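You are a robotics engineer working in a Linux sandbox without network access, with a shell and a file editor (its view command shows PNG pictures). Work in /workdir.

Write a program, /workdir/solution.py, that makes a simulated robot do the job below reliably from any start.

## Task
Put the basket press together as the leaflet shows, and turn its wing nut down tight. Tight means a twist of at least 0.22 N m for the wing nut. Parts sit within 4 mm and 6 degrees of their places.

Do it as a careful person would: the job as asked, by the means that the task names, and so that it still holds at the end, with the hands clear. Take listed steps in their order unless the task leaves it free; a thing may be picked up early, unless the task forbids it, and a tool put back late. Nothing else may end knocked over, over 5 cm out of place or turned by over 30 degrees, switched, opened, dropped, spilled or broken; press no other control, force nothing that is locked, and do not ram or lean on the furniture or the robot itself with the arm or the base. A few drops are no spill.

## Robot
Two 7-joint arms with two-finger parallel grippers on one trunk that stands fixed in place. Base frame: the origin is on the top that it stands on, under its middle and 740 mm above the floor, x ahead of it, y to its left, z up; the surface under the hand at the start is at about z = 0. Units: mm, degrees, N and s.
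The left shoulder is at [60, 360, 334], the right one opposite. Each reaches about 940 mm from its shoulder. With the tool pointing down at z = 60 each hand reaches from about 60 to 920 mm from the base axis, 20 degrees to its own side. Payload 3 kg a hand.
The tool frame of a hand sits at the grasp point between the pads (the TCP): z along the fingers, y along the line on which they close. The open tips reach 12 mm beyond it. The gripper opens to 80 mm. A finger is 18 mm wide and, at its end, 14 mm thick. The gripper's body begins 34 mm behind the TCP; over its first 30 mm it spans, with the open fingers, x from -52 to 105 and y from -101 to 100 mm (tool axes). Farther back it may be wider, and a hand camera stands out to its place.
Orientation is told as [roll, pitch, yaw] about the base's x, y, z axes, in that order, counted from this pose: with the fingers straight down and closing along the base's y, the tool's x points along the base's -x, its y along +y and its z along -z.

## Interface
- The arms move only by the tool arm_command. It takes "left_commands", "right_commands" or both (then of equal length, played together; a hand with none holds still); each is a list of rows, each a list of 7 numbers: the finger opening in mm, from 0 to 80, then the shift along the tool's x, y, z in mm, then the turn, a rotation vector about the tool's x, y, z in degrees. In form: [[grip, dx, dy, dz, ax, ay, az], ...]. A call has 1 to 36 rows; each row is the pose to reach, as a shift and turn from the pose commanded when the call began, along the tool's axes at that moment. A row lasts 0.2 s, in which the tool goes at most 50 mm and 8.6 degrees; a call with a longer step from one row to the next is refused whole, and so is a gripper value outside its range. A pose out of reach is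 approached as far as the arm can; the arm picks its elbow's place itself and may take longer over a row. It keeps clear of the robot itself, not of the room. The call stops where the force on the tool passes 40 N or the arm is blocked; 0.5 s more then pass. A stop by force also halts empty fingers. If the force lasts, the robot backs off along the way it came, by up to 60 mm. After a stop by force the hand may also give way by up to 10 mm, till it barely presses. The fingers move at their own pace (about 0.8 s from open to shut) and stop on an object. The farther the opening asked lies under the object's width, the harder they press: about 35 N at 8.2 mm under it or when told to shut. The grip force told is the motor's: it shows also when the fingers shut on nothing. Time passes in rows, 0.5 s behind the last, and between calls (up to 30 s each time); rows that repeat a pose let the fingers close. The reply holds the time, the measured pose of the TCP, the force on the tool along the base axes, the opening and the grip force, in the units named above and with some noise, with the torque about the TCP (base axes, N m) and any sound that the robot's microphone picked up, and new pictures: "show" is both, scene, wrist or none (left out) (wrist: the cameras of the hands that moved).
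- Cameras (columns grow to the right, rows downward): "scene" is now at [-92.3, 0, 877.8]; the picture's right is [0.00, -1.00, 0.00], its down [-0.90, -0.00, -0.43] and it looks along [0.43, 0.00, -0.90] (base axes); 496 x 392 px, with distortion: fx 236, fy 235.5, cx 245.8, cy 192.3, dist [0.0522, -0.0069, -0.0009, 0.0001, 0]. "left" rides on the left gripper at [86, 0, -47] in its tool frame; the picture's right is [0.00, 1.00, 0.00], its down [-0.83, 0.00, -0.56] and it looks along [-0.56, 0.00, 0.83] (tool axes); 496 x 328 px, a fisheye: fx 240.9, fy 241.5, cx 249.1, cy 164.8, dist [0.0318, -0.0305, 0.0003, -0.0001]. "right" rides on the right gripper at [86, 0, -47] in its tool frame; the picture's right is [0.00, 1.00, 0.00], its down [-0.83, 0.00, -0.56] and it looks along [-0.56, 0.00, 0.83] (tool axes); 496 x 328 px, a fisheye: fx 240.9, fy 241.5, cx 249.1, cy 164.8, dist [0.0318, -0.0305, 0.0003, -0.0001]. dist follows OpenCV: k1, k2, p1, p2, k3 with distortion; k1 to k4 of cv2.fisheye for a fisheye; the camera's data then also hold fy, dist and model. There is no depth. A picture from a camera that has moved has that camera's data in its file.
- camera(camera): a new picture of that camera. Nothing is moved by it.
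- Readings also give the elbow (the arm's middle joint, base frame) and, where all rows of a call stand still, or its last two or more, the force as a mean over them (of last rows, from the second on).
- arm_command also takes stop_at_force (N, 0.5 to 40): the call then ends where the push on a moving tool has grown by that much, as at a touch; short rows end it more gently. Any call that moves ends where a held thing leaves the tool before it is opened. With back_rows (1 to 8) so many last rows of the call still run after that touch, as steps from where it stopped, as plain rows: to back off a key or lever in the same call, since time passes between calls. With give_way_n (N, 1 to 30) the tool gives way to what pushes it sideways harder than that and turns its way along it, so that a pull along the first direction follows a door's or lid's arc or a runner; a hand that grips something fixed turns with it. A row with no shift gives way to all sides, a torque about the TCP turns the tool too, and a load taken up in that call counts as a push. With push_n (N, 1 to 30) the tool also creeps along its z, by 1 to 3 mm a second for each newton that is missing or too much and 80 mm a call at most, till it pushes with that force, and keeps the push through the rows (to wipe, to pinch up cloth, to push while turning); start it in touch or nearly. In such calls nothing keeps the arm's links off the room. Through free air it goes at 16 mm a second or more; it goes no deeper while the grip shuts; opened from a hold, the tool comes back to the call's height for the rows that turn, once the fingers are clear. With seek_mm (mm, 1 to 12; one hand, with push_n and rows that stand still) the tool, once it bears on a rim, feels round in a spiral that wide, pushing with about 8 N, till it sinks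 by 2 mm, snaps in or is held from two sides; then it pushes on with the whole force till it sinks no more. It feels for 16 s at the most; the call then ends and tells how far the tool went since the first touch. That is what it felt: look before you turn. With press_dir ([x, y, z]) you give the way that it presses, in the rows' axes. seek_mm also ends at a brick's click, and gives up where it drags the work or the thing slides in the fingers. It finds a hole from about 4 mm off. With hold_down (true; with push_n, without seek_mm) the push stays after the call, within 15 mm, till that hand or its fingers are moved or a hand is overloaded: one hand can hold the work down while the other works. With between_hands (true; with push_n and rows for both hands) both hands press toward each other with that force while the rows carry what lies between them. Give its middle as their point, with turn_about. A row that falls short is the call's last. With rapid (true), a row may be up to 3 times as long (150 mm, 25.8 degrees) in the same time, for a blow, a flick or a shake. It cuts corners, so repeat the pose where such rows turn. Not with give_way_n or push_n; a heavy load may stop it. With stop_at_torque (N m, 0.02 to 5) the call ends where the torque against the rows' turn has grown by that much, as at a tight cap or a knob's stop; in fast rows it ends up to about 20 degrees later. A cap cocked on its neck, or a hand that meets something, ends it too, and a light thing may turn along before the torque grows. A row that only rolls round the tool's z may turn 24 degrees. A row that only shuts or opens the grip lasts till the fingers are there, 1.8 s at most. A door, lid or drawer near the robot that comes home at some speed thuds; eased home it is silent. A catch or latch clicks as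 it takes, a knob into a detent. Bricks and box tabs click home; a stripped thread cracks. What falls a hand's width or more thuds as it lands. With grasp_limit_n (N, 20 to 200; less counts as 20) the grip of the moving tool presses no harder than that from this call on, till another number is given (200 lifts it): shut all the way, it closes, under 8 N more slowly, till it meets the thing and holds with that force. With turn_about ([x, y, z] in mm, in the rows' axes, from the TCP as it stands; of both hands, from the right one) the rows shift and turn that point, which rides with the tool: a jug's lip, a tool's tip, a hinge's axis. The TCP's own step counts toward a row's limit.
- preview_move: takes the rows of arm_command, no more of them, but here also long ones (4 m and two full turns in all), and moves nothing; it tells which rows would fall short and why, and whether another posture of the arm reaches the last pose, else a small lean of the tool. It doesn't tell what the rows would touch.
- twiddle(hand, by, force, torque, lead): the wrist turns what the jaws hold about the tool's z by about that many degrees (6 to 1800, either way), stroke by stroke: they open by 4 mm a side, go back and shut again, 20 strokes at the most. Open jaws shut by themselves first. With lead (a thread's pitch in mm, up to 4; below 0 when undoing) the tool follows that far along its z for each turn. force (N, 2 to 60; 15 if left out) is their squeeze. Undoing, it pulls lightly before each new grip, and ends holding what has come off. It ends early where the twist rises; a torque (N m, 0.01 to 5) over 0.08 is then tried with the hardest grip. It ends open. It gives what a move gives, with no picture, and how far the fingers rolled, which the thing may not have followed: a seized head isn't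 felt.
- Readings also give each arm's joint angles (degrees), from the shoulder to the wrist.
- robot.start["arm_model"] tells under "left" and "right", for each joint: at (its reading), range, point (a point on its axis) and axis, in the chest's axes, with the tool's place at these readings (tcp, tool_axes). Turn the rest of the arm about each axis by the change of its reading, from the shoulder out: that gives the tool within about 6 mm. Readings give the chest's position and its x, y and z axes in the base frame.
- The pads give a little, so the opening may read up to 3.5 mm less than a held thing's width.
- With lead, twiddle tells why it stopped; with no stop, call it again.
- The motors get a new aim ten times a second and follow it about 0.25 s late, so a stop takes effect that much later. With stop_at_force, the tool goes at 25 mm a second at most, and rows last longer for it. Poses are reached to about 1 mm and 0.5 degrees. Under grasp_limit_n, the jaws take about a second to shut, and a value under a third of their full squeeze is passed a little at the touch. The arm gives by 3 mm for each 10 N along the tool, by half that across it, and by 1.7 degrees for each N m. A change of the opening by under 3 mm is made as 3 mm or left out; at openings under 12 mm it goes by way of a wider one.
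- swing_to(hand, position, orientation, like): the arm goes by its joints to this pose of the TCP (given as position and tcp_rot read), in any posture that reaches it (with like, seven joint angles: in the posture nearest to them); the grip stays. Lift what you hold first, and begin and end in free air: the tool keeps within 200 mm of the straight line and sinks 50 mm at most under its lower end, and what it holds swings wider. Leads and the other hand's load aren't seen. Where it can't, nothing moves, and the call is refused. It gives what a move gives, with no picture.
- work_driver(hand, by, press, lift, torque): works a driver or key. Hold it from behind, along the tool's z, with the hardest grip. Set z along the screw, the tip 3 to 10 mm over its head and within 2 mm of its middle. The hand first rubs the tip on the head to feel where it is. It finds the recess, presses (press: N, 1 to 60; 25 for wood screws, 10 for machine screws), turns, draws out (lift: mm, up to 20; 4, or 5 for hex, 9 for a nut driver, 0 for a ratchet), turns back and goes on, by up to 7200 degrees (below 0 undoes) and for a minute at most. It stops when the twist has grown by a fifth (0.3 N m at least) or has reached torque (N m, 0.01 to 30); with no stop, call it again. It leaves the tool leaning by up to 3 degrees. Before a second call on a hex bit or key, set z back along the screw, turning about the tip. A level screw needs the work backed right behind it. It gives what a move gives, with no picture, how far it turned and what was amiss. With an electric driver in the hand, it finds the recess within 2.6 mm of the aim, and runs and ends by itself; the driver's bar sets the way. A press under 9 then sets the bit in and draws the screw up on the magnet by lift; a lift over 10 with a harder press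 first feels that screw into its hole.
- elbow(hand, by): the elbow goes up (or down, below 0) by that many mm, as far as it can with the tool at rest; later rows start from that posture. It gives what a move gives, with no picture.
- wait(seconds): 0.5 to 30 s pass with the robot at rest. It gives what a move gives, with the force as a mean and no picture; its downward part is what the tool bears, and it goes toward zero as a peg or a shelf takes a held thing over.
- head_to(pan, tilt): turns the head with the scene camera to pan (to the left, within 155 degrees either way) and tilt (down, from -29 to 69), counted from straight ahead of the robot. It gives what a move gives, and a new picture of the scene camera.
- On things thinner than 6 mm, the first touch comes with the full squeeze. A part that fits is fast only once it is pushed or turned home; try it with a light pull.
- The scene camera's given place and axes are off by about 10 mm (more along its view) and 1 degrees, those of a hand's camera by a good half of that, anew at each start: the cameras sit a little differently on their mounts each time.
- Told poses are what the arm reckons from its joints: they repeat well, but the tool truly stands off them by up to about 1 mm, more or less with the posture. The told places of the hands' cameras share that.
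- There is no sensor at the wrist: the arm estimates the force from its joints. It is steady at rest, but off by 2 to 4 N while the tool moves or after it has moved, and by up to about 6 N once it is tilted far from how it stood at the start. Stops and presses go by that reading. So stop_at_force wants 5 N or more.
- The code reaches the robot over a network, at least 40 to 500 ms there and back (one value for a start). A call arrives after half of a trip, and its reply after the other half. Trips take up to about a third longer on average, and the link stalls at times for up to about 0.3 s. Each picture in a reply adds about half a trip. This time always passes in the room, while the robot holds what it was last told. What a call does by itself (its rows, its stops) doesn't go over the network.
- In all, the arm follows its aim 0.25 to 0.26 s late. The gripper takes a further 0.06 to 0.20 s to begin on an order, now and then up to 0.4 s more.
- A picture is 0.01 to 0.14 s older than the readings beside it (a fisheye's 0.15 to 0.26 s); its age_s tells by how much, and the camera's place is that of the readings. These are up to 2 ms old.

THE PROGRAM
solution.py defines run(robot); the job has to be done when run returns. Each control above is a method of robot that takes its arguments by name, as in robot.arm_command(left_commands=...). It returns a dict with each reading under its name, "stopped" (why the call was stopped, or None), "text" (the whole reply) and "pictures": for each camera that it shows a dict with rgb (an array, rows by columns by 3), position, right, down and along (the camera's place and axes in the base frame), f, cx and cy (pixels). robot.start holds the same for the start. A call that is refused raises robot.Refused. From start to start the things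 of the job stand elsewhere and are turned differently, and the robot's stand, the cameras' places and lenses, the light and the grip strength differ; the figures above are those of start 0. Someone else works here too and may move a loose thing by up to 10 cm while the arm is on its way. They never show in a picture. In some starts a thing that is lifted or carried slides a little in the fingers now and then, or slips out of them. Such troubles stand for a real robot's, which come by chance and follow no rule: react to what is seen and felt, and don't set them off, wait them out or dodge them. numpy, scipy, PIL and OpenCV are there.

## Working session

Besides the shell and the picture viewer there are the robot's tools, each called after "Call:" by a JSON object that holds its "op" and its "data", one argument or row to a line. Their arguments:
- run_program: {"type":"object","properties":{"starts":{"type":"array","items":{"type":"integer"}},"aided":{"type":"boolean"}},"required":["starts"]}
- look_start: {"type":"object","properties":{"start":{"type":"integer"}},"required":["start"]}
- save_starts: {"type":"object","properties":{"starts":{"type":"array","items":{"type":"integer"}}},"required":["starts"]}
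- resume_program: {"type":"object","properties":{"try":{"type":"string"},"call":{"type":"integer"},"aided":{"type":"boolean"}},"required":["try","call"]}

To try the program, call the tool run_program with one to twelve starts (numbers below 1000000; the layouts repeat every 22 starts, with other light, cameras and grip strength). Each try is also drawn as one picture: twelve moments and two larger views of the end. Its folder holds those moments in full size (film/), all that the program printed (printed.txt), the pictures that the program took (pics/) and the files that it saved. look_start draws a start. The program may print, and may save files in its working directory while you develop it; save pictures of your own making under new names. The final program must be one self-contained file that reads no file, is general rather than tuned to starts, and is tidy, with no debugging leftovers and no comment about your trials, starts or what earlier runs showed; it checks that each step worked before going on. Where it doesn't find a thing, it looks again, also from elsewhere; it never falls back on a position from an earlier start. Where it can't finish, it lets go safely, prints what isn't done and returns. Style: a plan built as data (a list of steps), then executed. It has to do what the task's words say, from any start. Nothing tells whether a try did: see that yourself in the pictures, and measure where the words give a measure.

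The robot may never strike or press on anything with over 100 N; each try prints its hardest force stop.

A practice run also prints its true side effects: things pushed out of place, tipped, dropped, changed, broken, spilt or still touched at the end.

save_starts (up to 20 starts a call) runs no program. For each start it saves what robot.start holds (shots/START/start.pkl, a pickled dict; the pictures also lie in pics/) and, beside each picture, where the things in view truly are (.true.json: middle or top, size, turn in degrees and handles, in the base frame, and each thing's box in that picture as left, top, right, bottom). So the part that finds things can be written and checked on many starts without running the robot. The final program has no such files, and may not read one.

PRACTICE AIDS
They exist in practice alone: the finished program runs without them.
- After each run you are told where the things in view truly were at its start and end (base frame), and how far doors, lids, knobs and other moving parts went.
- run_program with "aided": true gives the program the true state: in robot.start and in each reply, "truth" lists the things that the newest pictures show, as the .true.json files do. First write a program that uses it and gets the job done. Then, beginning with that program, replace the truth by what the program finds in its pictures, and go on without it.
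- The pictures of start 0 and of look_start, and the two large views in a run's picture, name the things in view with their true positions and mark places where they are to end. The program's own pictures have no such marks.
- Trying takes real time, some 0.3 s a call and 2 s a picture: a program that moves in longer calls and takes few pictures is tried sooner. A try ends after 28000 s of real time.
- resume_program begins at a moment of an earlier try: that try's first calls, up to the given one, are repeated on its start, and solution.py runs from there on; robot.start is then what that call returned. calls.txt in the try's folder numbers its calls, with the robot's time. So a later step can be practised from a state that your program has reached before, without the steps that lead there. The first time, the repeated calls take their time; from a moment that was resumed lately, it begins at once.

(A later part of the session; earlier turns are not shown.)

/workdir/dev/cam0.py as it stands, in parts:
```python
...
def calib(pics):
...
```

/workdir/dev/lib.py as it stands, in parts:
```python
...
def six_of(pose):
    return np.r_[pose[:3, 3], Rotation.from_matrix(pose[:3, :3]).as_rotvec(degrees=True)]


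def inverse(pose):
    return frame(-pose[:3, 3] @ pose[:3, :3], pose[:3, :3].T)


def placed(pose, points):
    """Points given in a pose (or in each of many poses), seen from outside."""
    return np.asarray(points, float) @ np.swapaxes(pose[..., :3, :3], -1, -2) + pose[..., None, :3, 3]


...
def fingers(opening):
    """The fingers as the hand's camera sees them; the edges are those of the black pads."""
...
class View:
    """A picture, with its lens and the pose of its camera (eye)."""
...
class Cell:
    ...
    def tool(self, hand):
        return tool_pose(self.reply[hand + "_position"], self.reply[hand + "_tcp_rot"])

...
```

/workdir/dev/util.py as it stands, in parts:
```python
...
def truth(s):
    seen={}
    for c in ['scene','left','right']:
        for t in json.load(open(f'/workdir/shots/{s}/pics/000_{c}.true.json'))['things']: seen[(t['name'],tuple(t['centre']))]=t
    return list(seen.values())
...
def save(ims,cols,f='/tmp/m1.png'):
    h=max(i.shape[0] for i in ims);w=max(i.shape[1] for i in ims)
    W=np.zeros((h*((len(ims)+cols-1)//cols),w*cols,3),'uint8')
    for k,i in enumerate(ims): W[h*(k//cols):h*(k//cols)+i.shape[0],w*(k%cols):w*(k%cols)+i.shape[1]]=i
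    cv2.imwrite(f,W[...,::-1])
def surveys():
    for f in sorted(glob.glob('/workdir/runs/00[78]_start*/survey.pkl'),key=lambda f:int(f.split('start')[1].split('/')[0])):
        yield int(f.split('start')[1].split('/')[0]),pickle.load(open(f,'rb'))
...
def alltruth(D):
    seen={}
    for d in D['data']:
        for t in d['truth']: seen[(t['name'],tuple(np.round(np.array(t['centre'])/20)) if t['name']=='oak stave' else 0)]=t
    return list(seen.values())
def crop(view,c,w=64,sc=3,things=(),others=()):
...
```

View /workdir/runs/009_start8/dbg0.jpg

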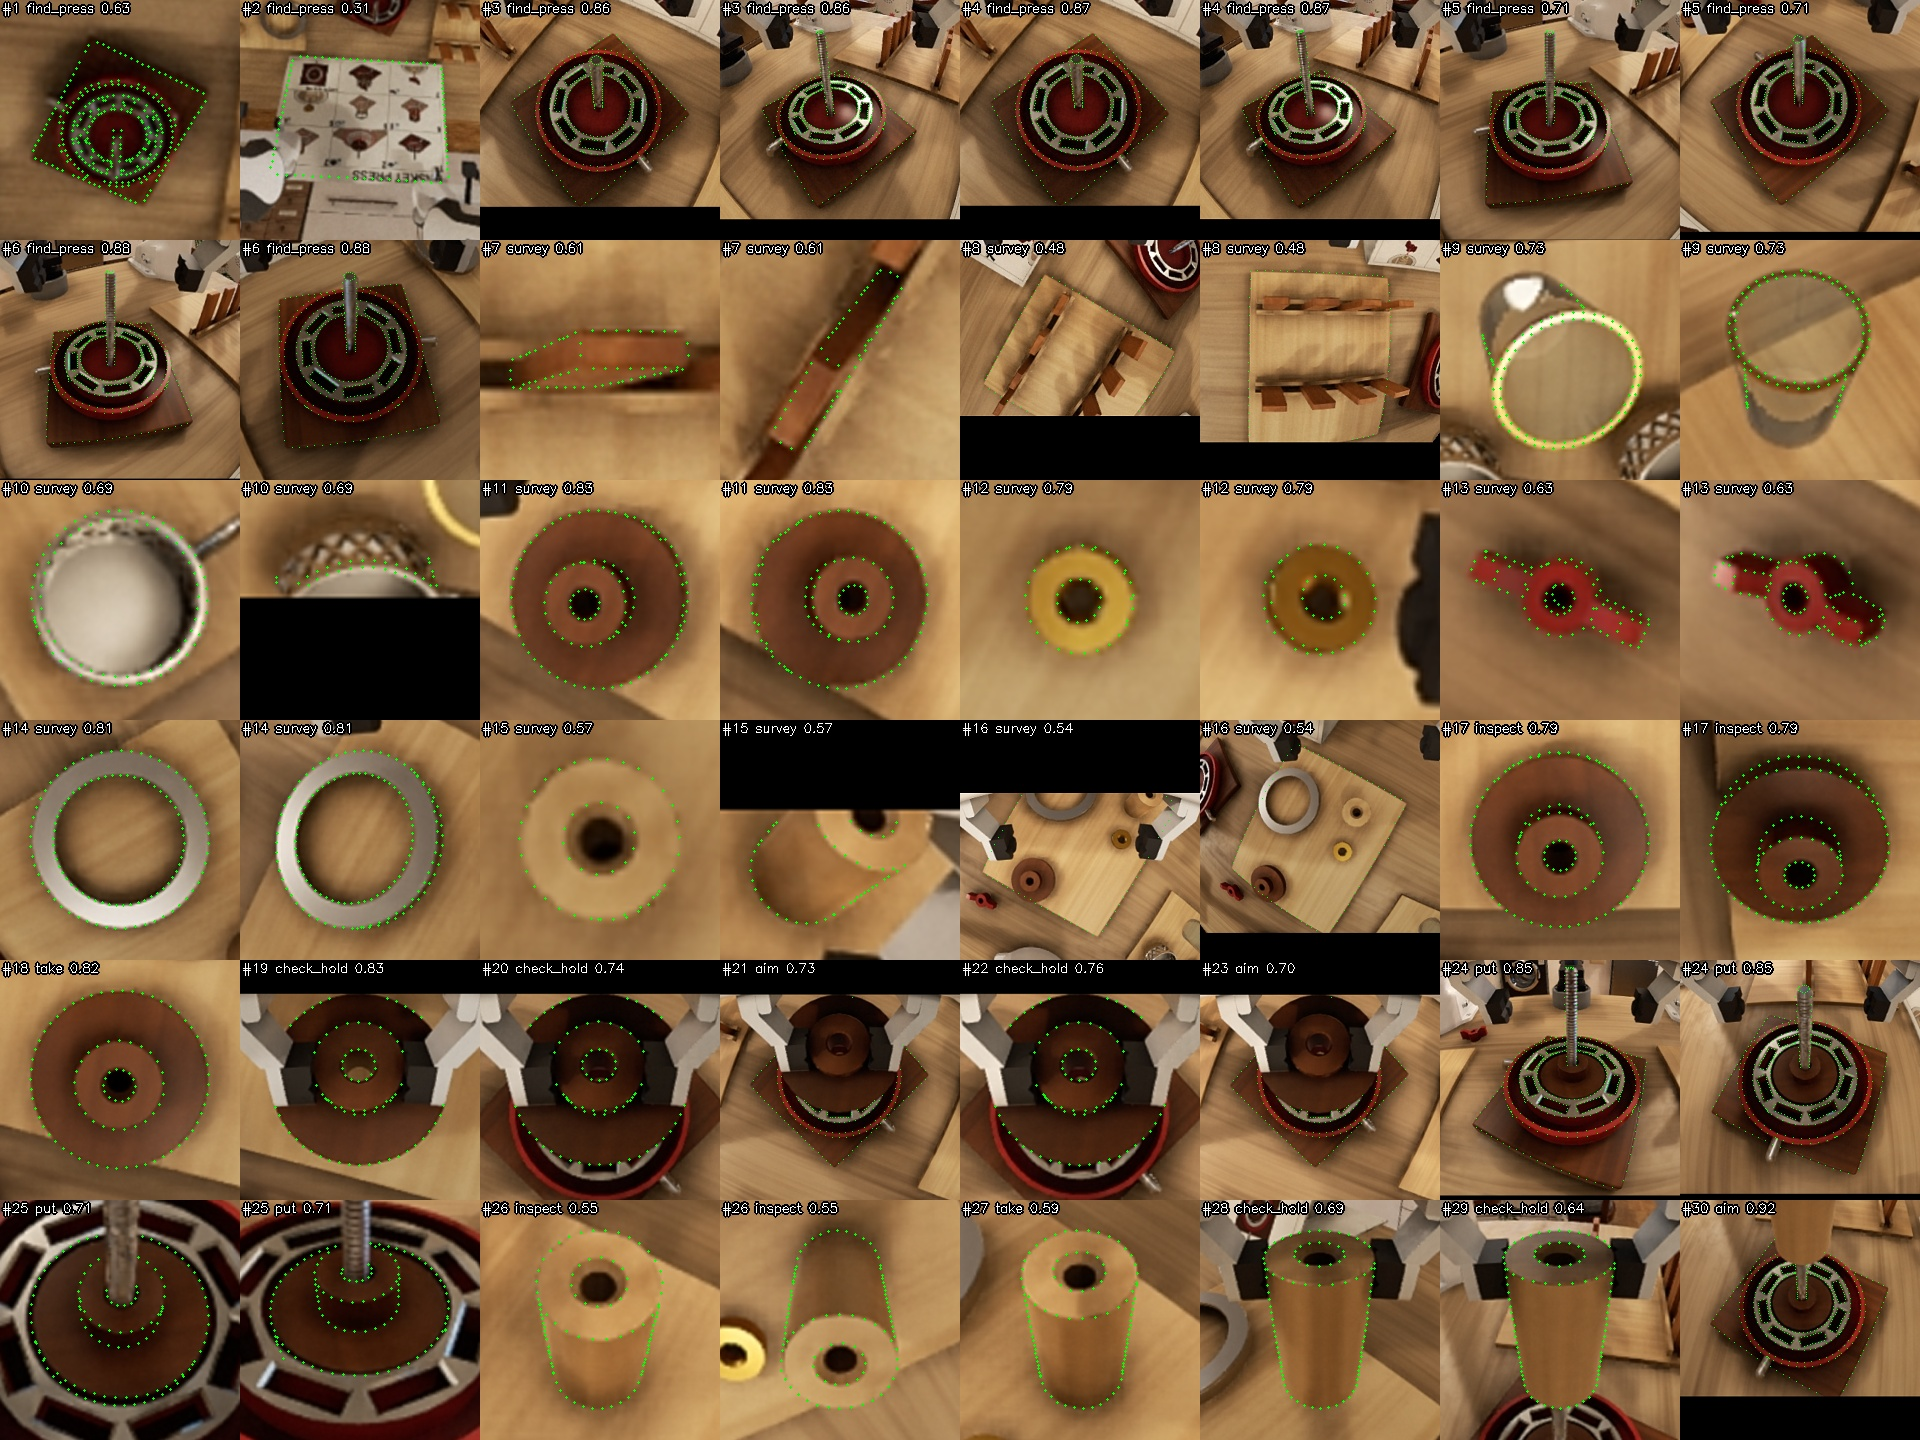

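View /workdir/runs/009_start8/film.png

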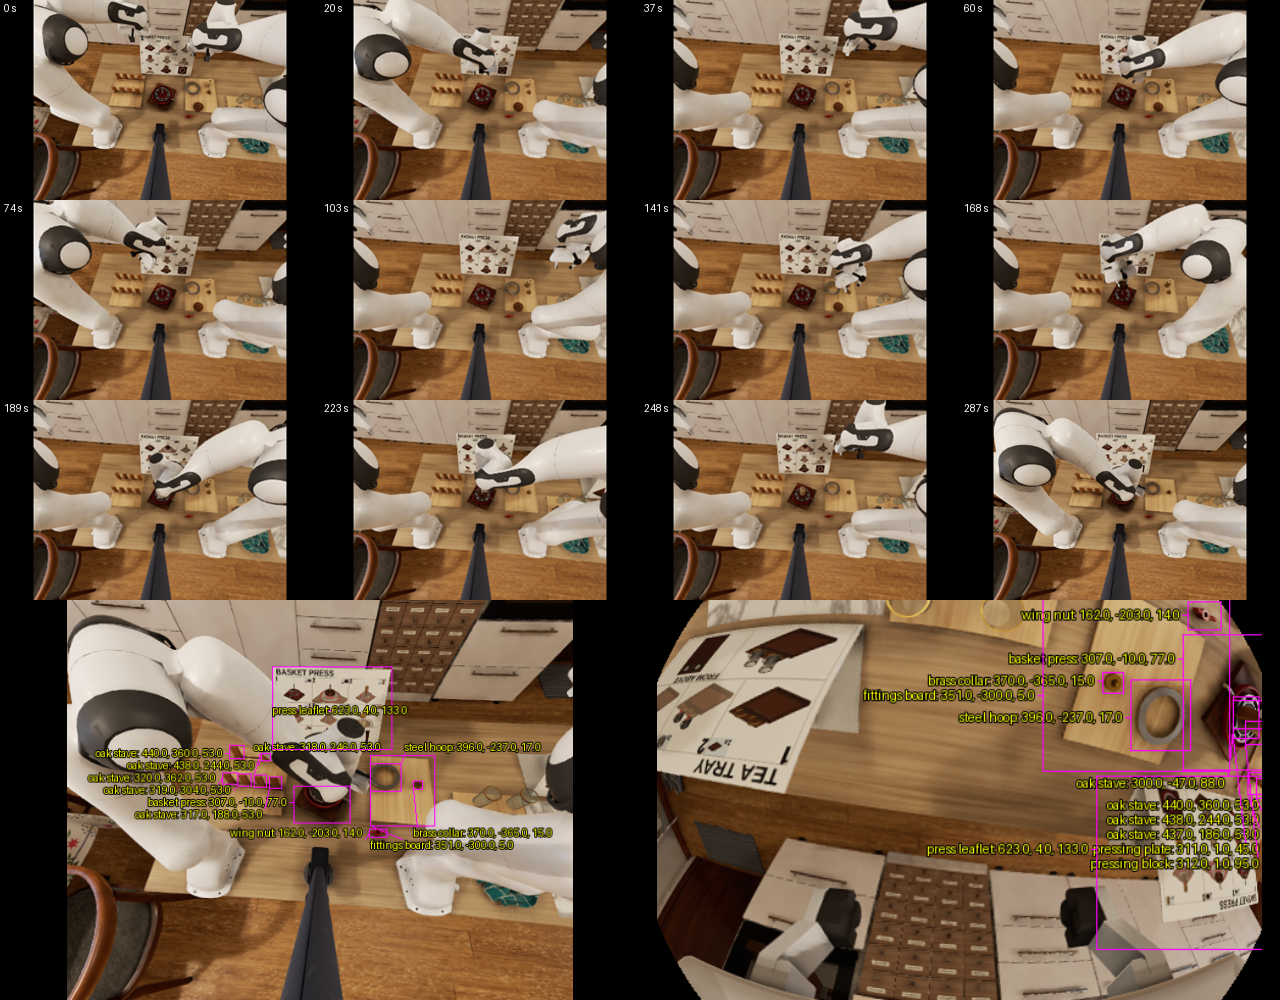

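```bash
cd /workdir && cat > /tmp/a.py <<'E'
import sys; sys.path.insert(0,'/workdir/dev')
from util import *
R=pickle.load(open('runs/009_start8/views.pkl','rb'));names={};last=None
for r in R:
    for k,v in enumerate(r['views']):
        for t in v[4] or []:
            names[t['name']]=t
            if t['name']=='press leaflet' and t['centre']!=last: last=t['centre'];print(r['n'],r['tag'],k,last)
for n,t in names.items():
    if 'leaf' in n or 'board' in n or 'tray' in n: print(t)
print(list(names))
E
python3 /tmp/a.py; sed -n '74,95p;140,151p' runs/009_start8/calls.txt | cut -c1-260
```

```text
3 find_press 0 [614.0, -17.0, 133.0]
26 inspect 1 [623.0, 4.0, 133.0]
{'name': 'press leaflet', 'centre': [623.0, 4.0, 133.0], 'size': [420.0, 193.0, 265.0], 'yaw': -88.0, 'tilt': 0, 'foot_top_z': [0.0, 265.0]}
{'name': 'stave board', 'centre': [349.0, 275.0, 12.0], 'size': [240.0, 290.0, 24.0], 'yaw': -91.0, 'tilt': 0, 'foot_top_z': [0.0, 24.0]}
{'name': 'fittings board', 'centre': [351.0, -300.0, 5.0], 'size': [240.0, 290.0, 10.0], 'yaw': -90.0, 'tilt': 0, 'foot_top_z': [0.0, 10.0]}
['basket press', 'oak stave', 'pressing plate', 'steel hoop', 'pressing block', 'brass collar', 'wing nut', 'press leaflet', 'stave board', 'fittings board', 'gilt-rimmed glass', 'glass holder']
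74 161.6 s camera
75 162.7 s swing_to
76 164.9 s swing_to
77 166.1 s swing_to
78 166.2 s camera
79 167.6 s arm_command
80 167.8 s camera
81 169.2 s arm_command
82 172.3 s arm_command
83 179.2 s arm_command
84 181.1 s arm_command
85 183.2 s arm_command
86 184.6 s arm_command
87 185.6 s swing_to
88 187.3 s swing_to
89 188.9 s swing_to
90 189.1 s camera
91 190.2 s swing_to
92 193.7 s swing_to
93 193.9 s camera
94 195.4 s swing_to
95 199.2 s swing_to
140 272.9 s arm_command
141 273.0 s camera
142 274.1 s swing_to
143 275.6 s swing_to
144 279.4 s swing_to
145 279.6 s camera
146 281.0 s arm_command
147 281.2 s camera
148 282.6 s arm_command
149 282.8 s camera
150 284.2 s arm_command
151 286.8 s arm_command
```

View /workdir/runs/009_start8/dbg1.jpg

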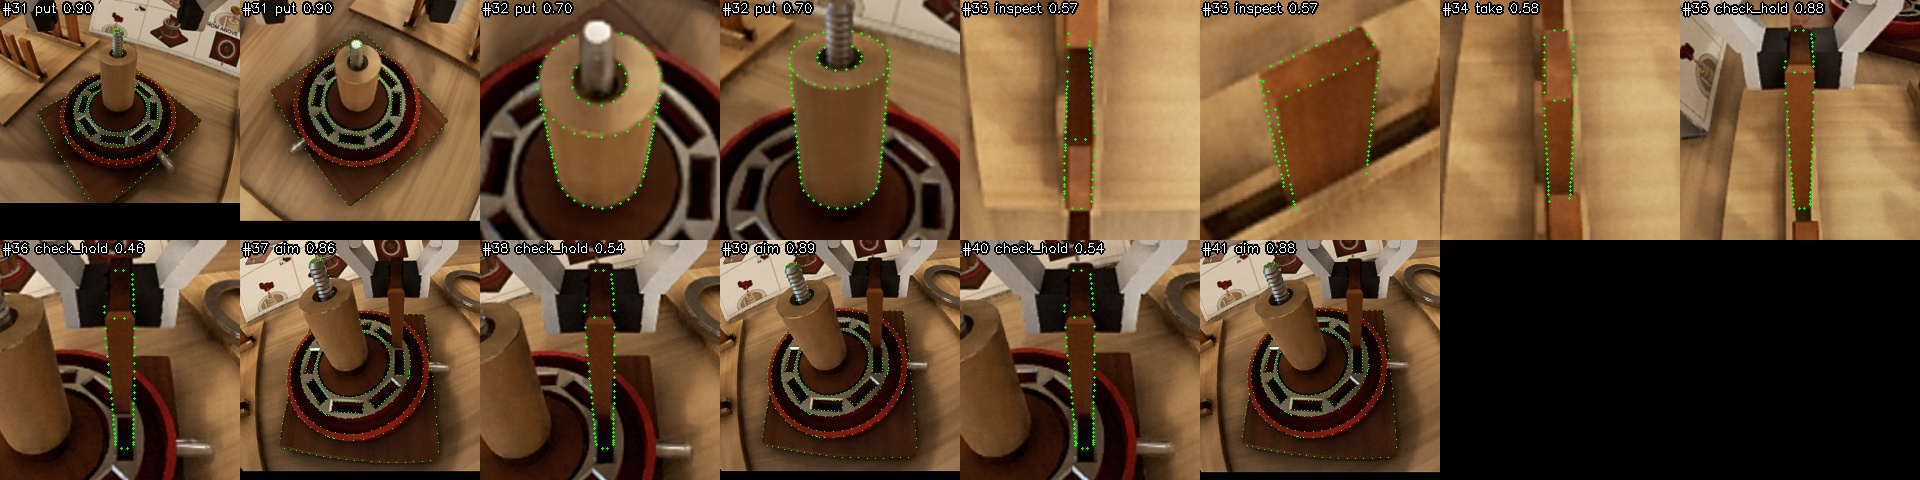

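```bash
cd /workdir && cat dev/cam0.py | head -60; cat >> dev/util.py <<'E'
import lib
def mkview(v):
    V=View(v[0]);V.eye=v[1]
    if v[2] is not None: V.tool=v[2];V.opening=v[3];V.own=[(fingers(v[3]),v[2])]
    V.truth=v[4];return V
def records(run):
    R=pickle.load(open(f'/workdir/runs/{run}/views.pkl','rb'))
    return {r['n']:r for r in R}
def unpack(r):
    return getattr(lib,r['shape']),[mkview(v) for v in r['views']],[(getattr(lib,s),p) for s,p in r['others'] if s]
E
cat > /tmp/a.py <<'E'
import sys; sys.path.insert(0,'/workdir/dev')
from util import *
R=records('009_start8');ims=[]
for n in (35,28,19):
    sh,V,o=unpack(R[n]);v=V[0]
    ims.append(crop(v,v.tool[:3,3],150 if n!=35 else 110,6 if n!=35 else 8,[v.own[0],(sh,R[n]['pose'])]))
sh,V,o=unpack(R[4]);v=V[0]
ims.append(crop(v,placed(v.tool,[(0,45,0)])[0],110,8,[v.own[0]]))
save(ims,2)
E
python3 /tmp/a.py
```

```text
import numpy as np, cv2, pickle
from scipy.spatial.transform import Rotation as Rot
from scipy.optimize import least_squares
np.set_printoptions(precision=2,suppress=True,linewidth=150)
def pose(pic,c=np.zeros(6)):
    R=np.c_[pic['right'],pic['down'],pic['along']]
    return np.array(pic['position'])+R@c[:3], R@Rot.from_rotvec(np.radians(c[3:])).as_matrix()
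def proj(pic,X,c=np.zeros(6)):
    p,R=pose(pic,c); v=(np.atleast_2d(X)-p)@R
    r=np.hypot(v[:,0],v[:,1])+1e-9; t=np.arctan2(r,v[:,2]); k=pic['dist']
    d=t*(1+k[0]*t**2+k[1]*t**4+k[2]*t**6+k[3]*t**8)
    return np.c_[pic['cx']+pic['f']*d*v[:,0]/r,pic['cy']+pic['fy']*d*v[:,1]/r]
def rays(pic,uv,c=np.zeros(6)):
    uv=np.atleast_2d(uv).astype(float);x=(uv[:,0]-pic['cx'])/pic['f'];y=(uv[:,1]-pic['cy'])/pic['fy'];d=np.hypot(x,y)+1e-9;t=d.copy();k=pic['dist']
    for _ in range(12): t=d/(1+k[0]*t**2+k[1]*t**4+k[2]*t**6+k[3]*t**8)
    p,R=pose(pic,c)
    return p,np.c_[np.sin(t)*x/d,np.sin(t)*y/d,np.cos(t)]@R.T
def calib(pics):
    sift=cv2.SIFT_create(contrastThreshold=0.02);F=[]
    for p in pics:
        g=cv2.cvtColor(p['rgb'],cv2.COLOR_RGB2GRAY);m=np.zeros_like(g);cv2.circle(m,(248,164),235,255,-1);m[240:]=0
        k,d=cv2.SIFT_create(contrastThreshold=0.02,enable_precise_upscale=True).detectAndCompute(g,m);F.append((np.array([q.pt for q in k]),d))
    M=[]
    def epi(i,j,a,b,c):
        p,u=rays(pics[i],a,c);q,v=rays(pics[j],b,c);t=(q-p)/np.linalg.norm(q-p)
        n1=np.cross(t,u);n2=np.cross(t,v)
        return 241*(n1*v).sum(1)/np.sqrt((n1**2).sum(1)+(n2**2).sum(1))
    for i in range(len(pics)):
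        for j in range(i):
            if np.linalg.norm(pics[i]['position']-pics[j]['position'])<30: continue
            mm=[m for m,n in cv2.BFMatcher().knnMatch(F[i][1],F[j][1],k=2) if m.distance<.7*n.distance]
            if len(mm)<8: continue
            a=F[i][0][[m.queryIdx for m in mm]];b=F[j][0][[m.trainIdx for m in mm]]
            ok=abs(epi(i,j,a,b,np.zeros(6)))<8
            if ok.sum()>7: M.append((i,j,a[ok],b[ok]))
    f=lambda c:np.concatenate([epi(*m,c) for m in M]+[c/[5,5,5,.5,.5,.5]*.3])
    r=least_squares(f,np.zeros(6),loss='cauchy',f_scale=.5)
    print(len(M),len(r.fun),r.x,np.median(abs(f(np.zeros(6)))),np.median(abs(r.fun)))
    return r.x
if __name__=='__main__':
    S=pickle.load(open('runs/003_start0/shots.pkl','rb')); calib([s['pic'] for s in S]); calib([s['pic'] for s in S[7:]]);calib([s['pic'] for s in S[10:]])
    S=pickle.load(open('runs/004_start0/shots.pkl','rb')); calib([s['pic'] for s in S if s['cam']=='right'][6:])
```

View /tmp/m1.png

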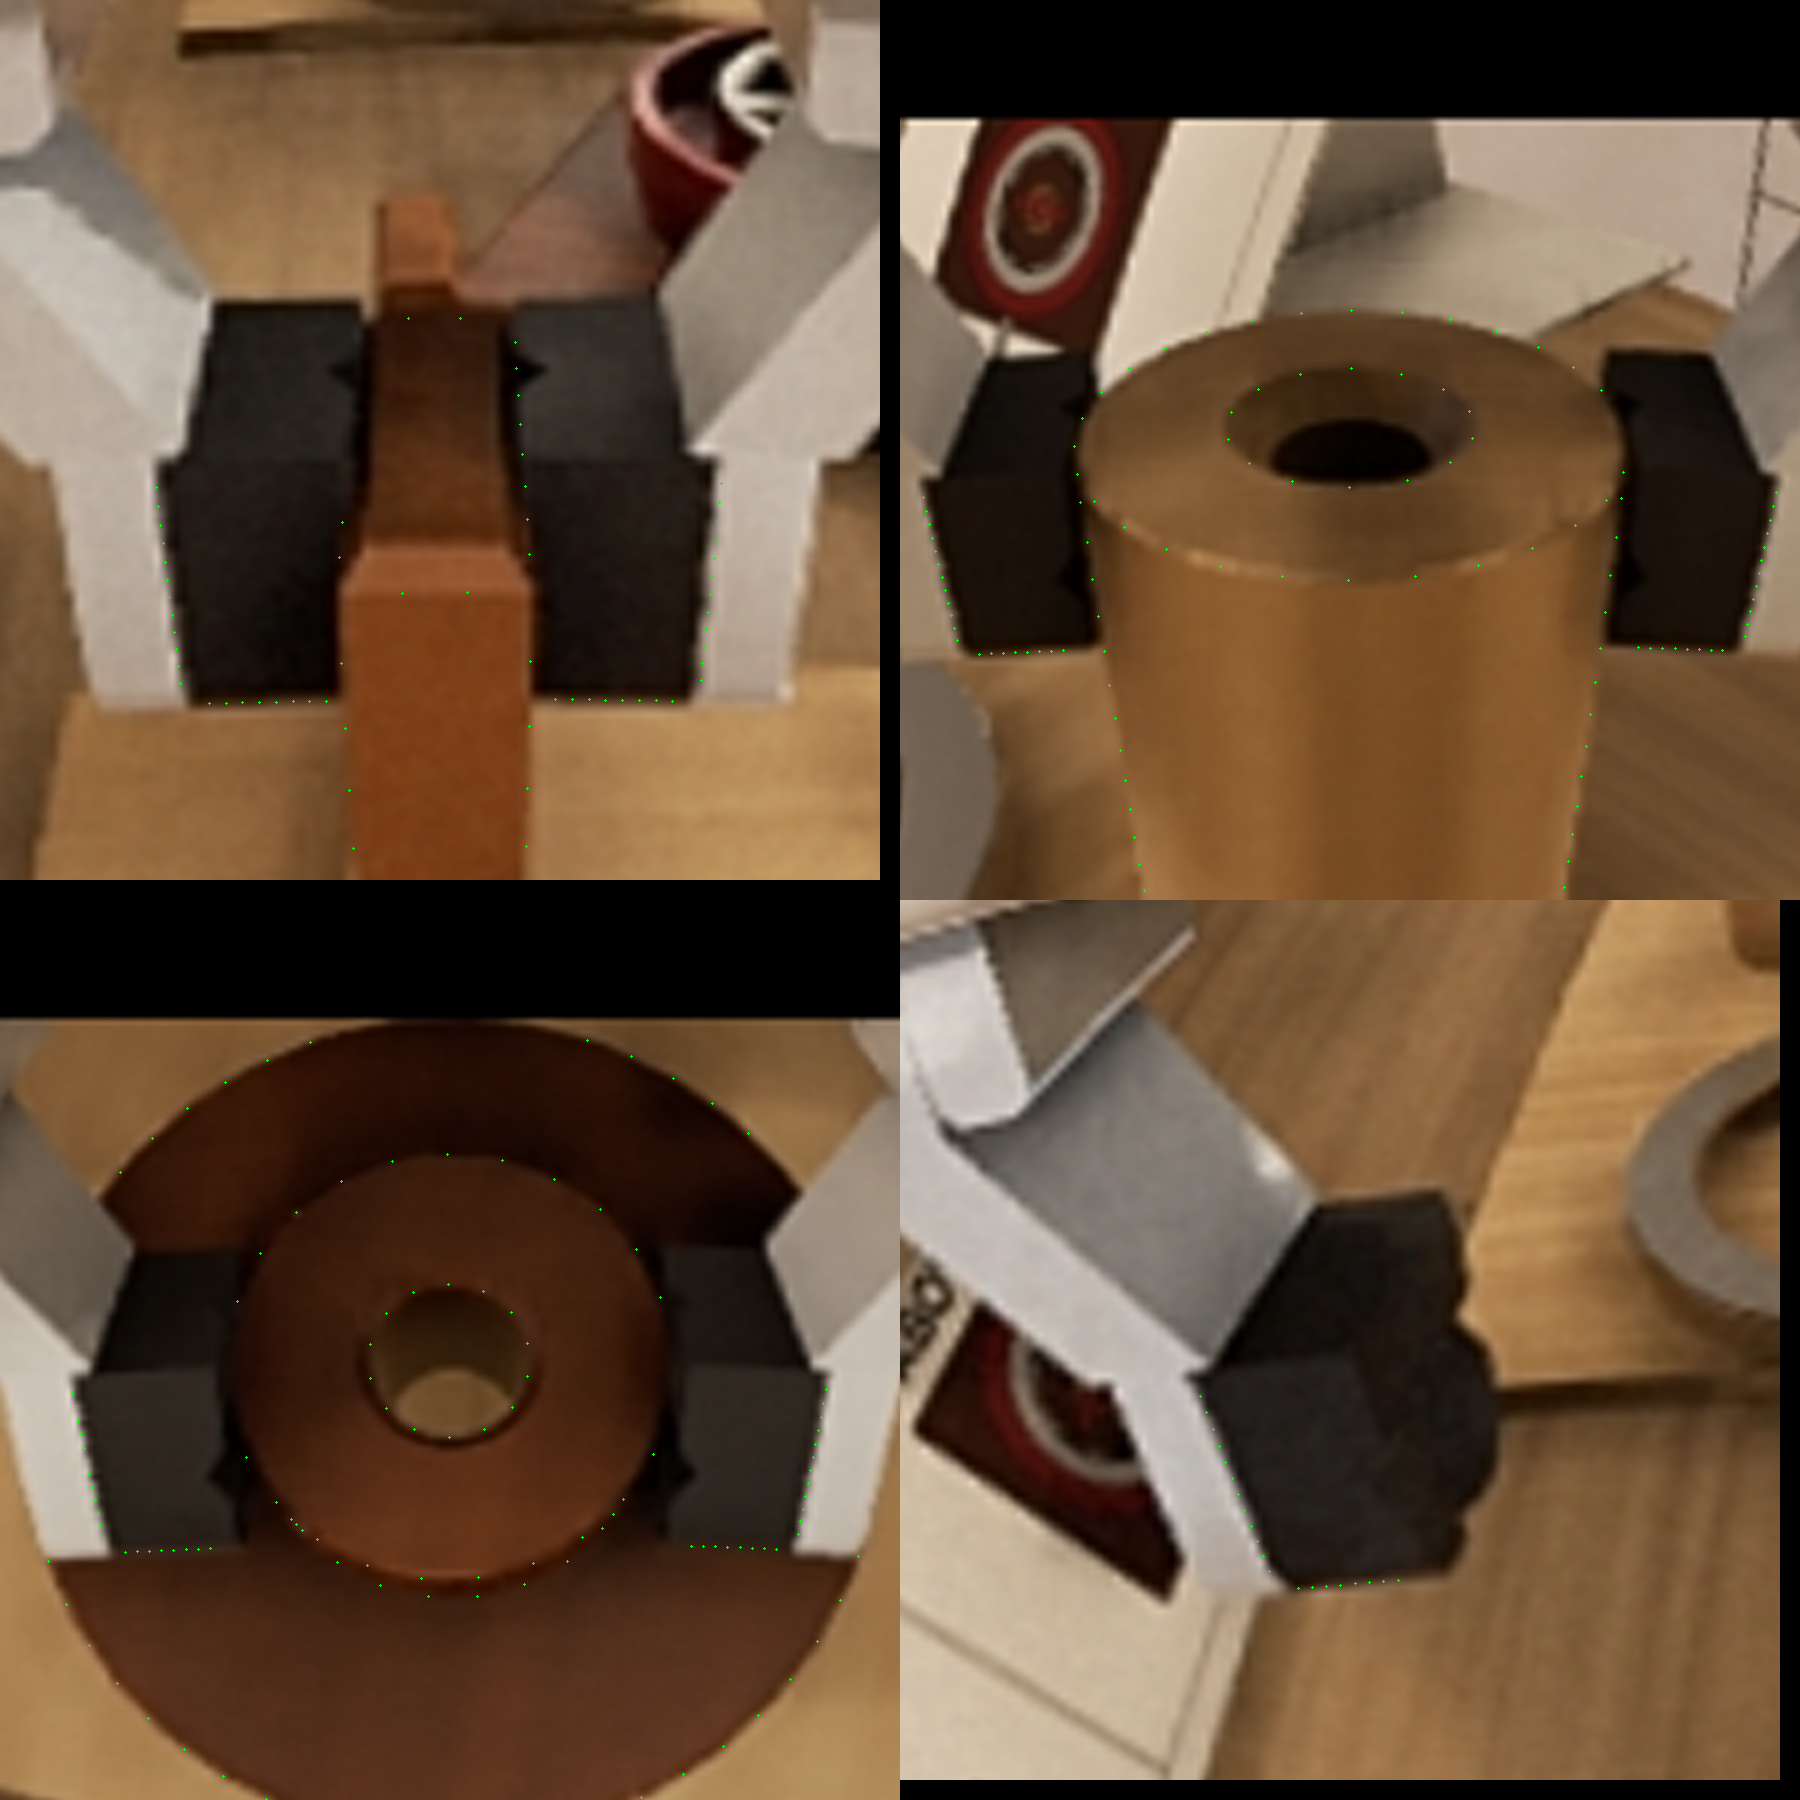

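```bash
cd /workdir && cat > /tmp/a.py <<'E'
import sys; sys.path.insert(0,'/workdir/dev')
from util import *
import cam0
R=records('009_start8');ims=[]
sh,V,o=unpack(R[35]);ims.append(crop(V[0],placed(R[35]['pose'],[(0,0,-42)])[0],75,8))
sh,V,o=unpack(R[33]);ims.append(crop(V[1],placed(R[33]['pose'],[(0,0,40)])[0],75,8));ims.append(crop(V[0],placed(R[33]['pose'],[(0,0,40)])[0],75,8))
S=pickle.load(open('shots/8/start.pkl','rb'))
for h,ns in (('left',(4,7,33,34,35,37)),('right',(6,9,17,18,24,26,27,31))):
    V=[v for n in ns for v in unpack(R[n])[1]]
    print(h,len(V),six_of(inverse(View(V[0].lens).eye)@V[0].eye));cam0.calib([v.lens for v in V])
sh,V,o=unpack(R[9])
ims+=[cv2.resize(v.rgb[::-1,::-1],(600,397)) for v in (V[2],V[3])]+[cv2.resize(S['pictures']['scene']['rgb'],(600,474))]
ims+=[cv2.resize(S['pictures'][h]['rgb'][::-1,::-1],(600,397)) for h in ('left','right')]+[cv2.resize(unpack(R[7])[1][2].rgb[::-1,::-1],(600,397))]
save(ims,3)
seen={}
for s in range(22):
    for t in truth(s):
        if t['name'] not in ('basket press', 'oak stave', 'pressing plate', 'steel hoop', 'pressing block', 'brass collar', 'wing nut', 'press leaflet', 'stave board', 'fittings board'): seen.setdefault(t['name'],[]).append((s,t['centre'],t['size'],t['yaw']))
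for s,D in surveys():
    for t in alltruth(D):
        if 'tea' in t['name'] or 'tray' in t['name']: seen.setdefault(t['name'],[]).append((s,t['centre'],t['size'],t['yaw']))
for k,v in seen.items(): print(k,v[:4])
E
python3 /tmp/a.py
```

```text
left 13 [-0.15  0.43 -7.12  0.01  0.33  0.27]
13 200 [ 0.78  0.75 -9.75 -0.23  0.13  0.15] 0.979926538946212 0.5541271075822544
right 20 [-1.77 -1.33 -7.46 -0.2   0.62  0.23]
41 761 [ 1.32 -0.29 -8.95 -0.05 -0.09  0.31] 0.8784454924159084 0.6735623207525421
```

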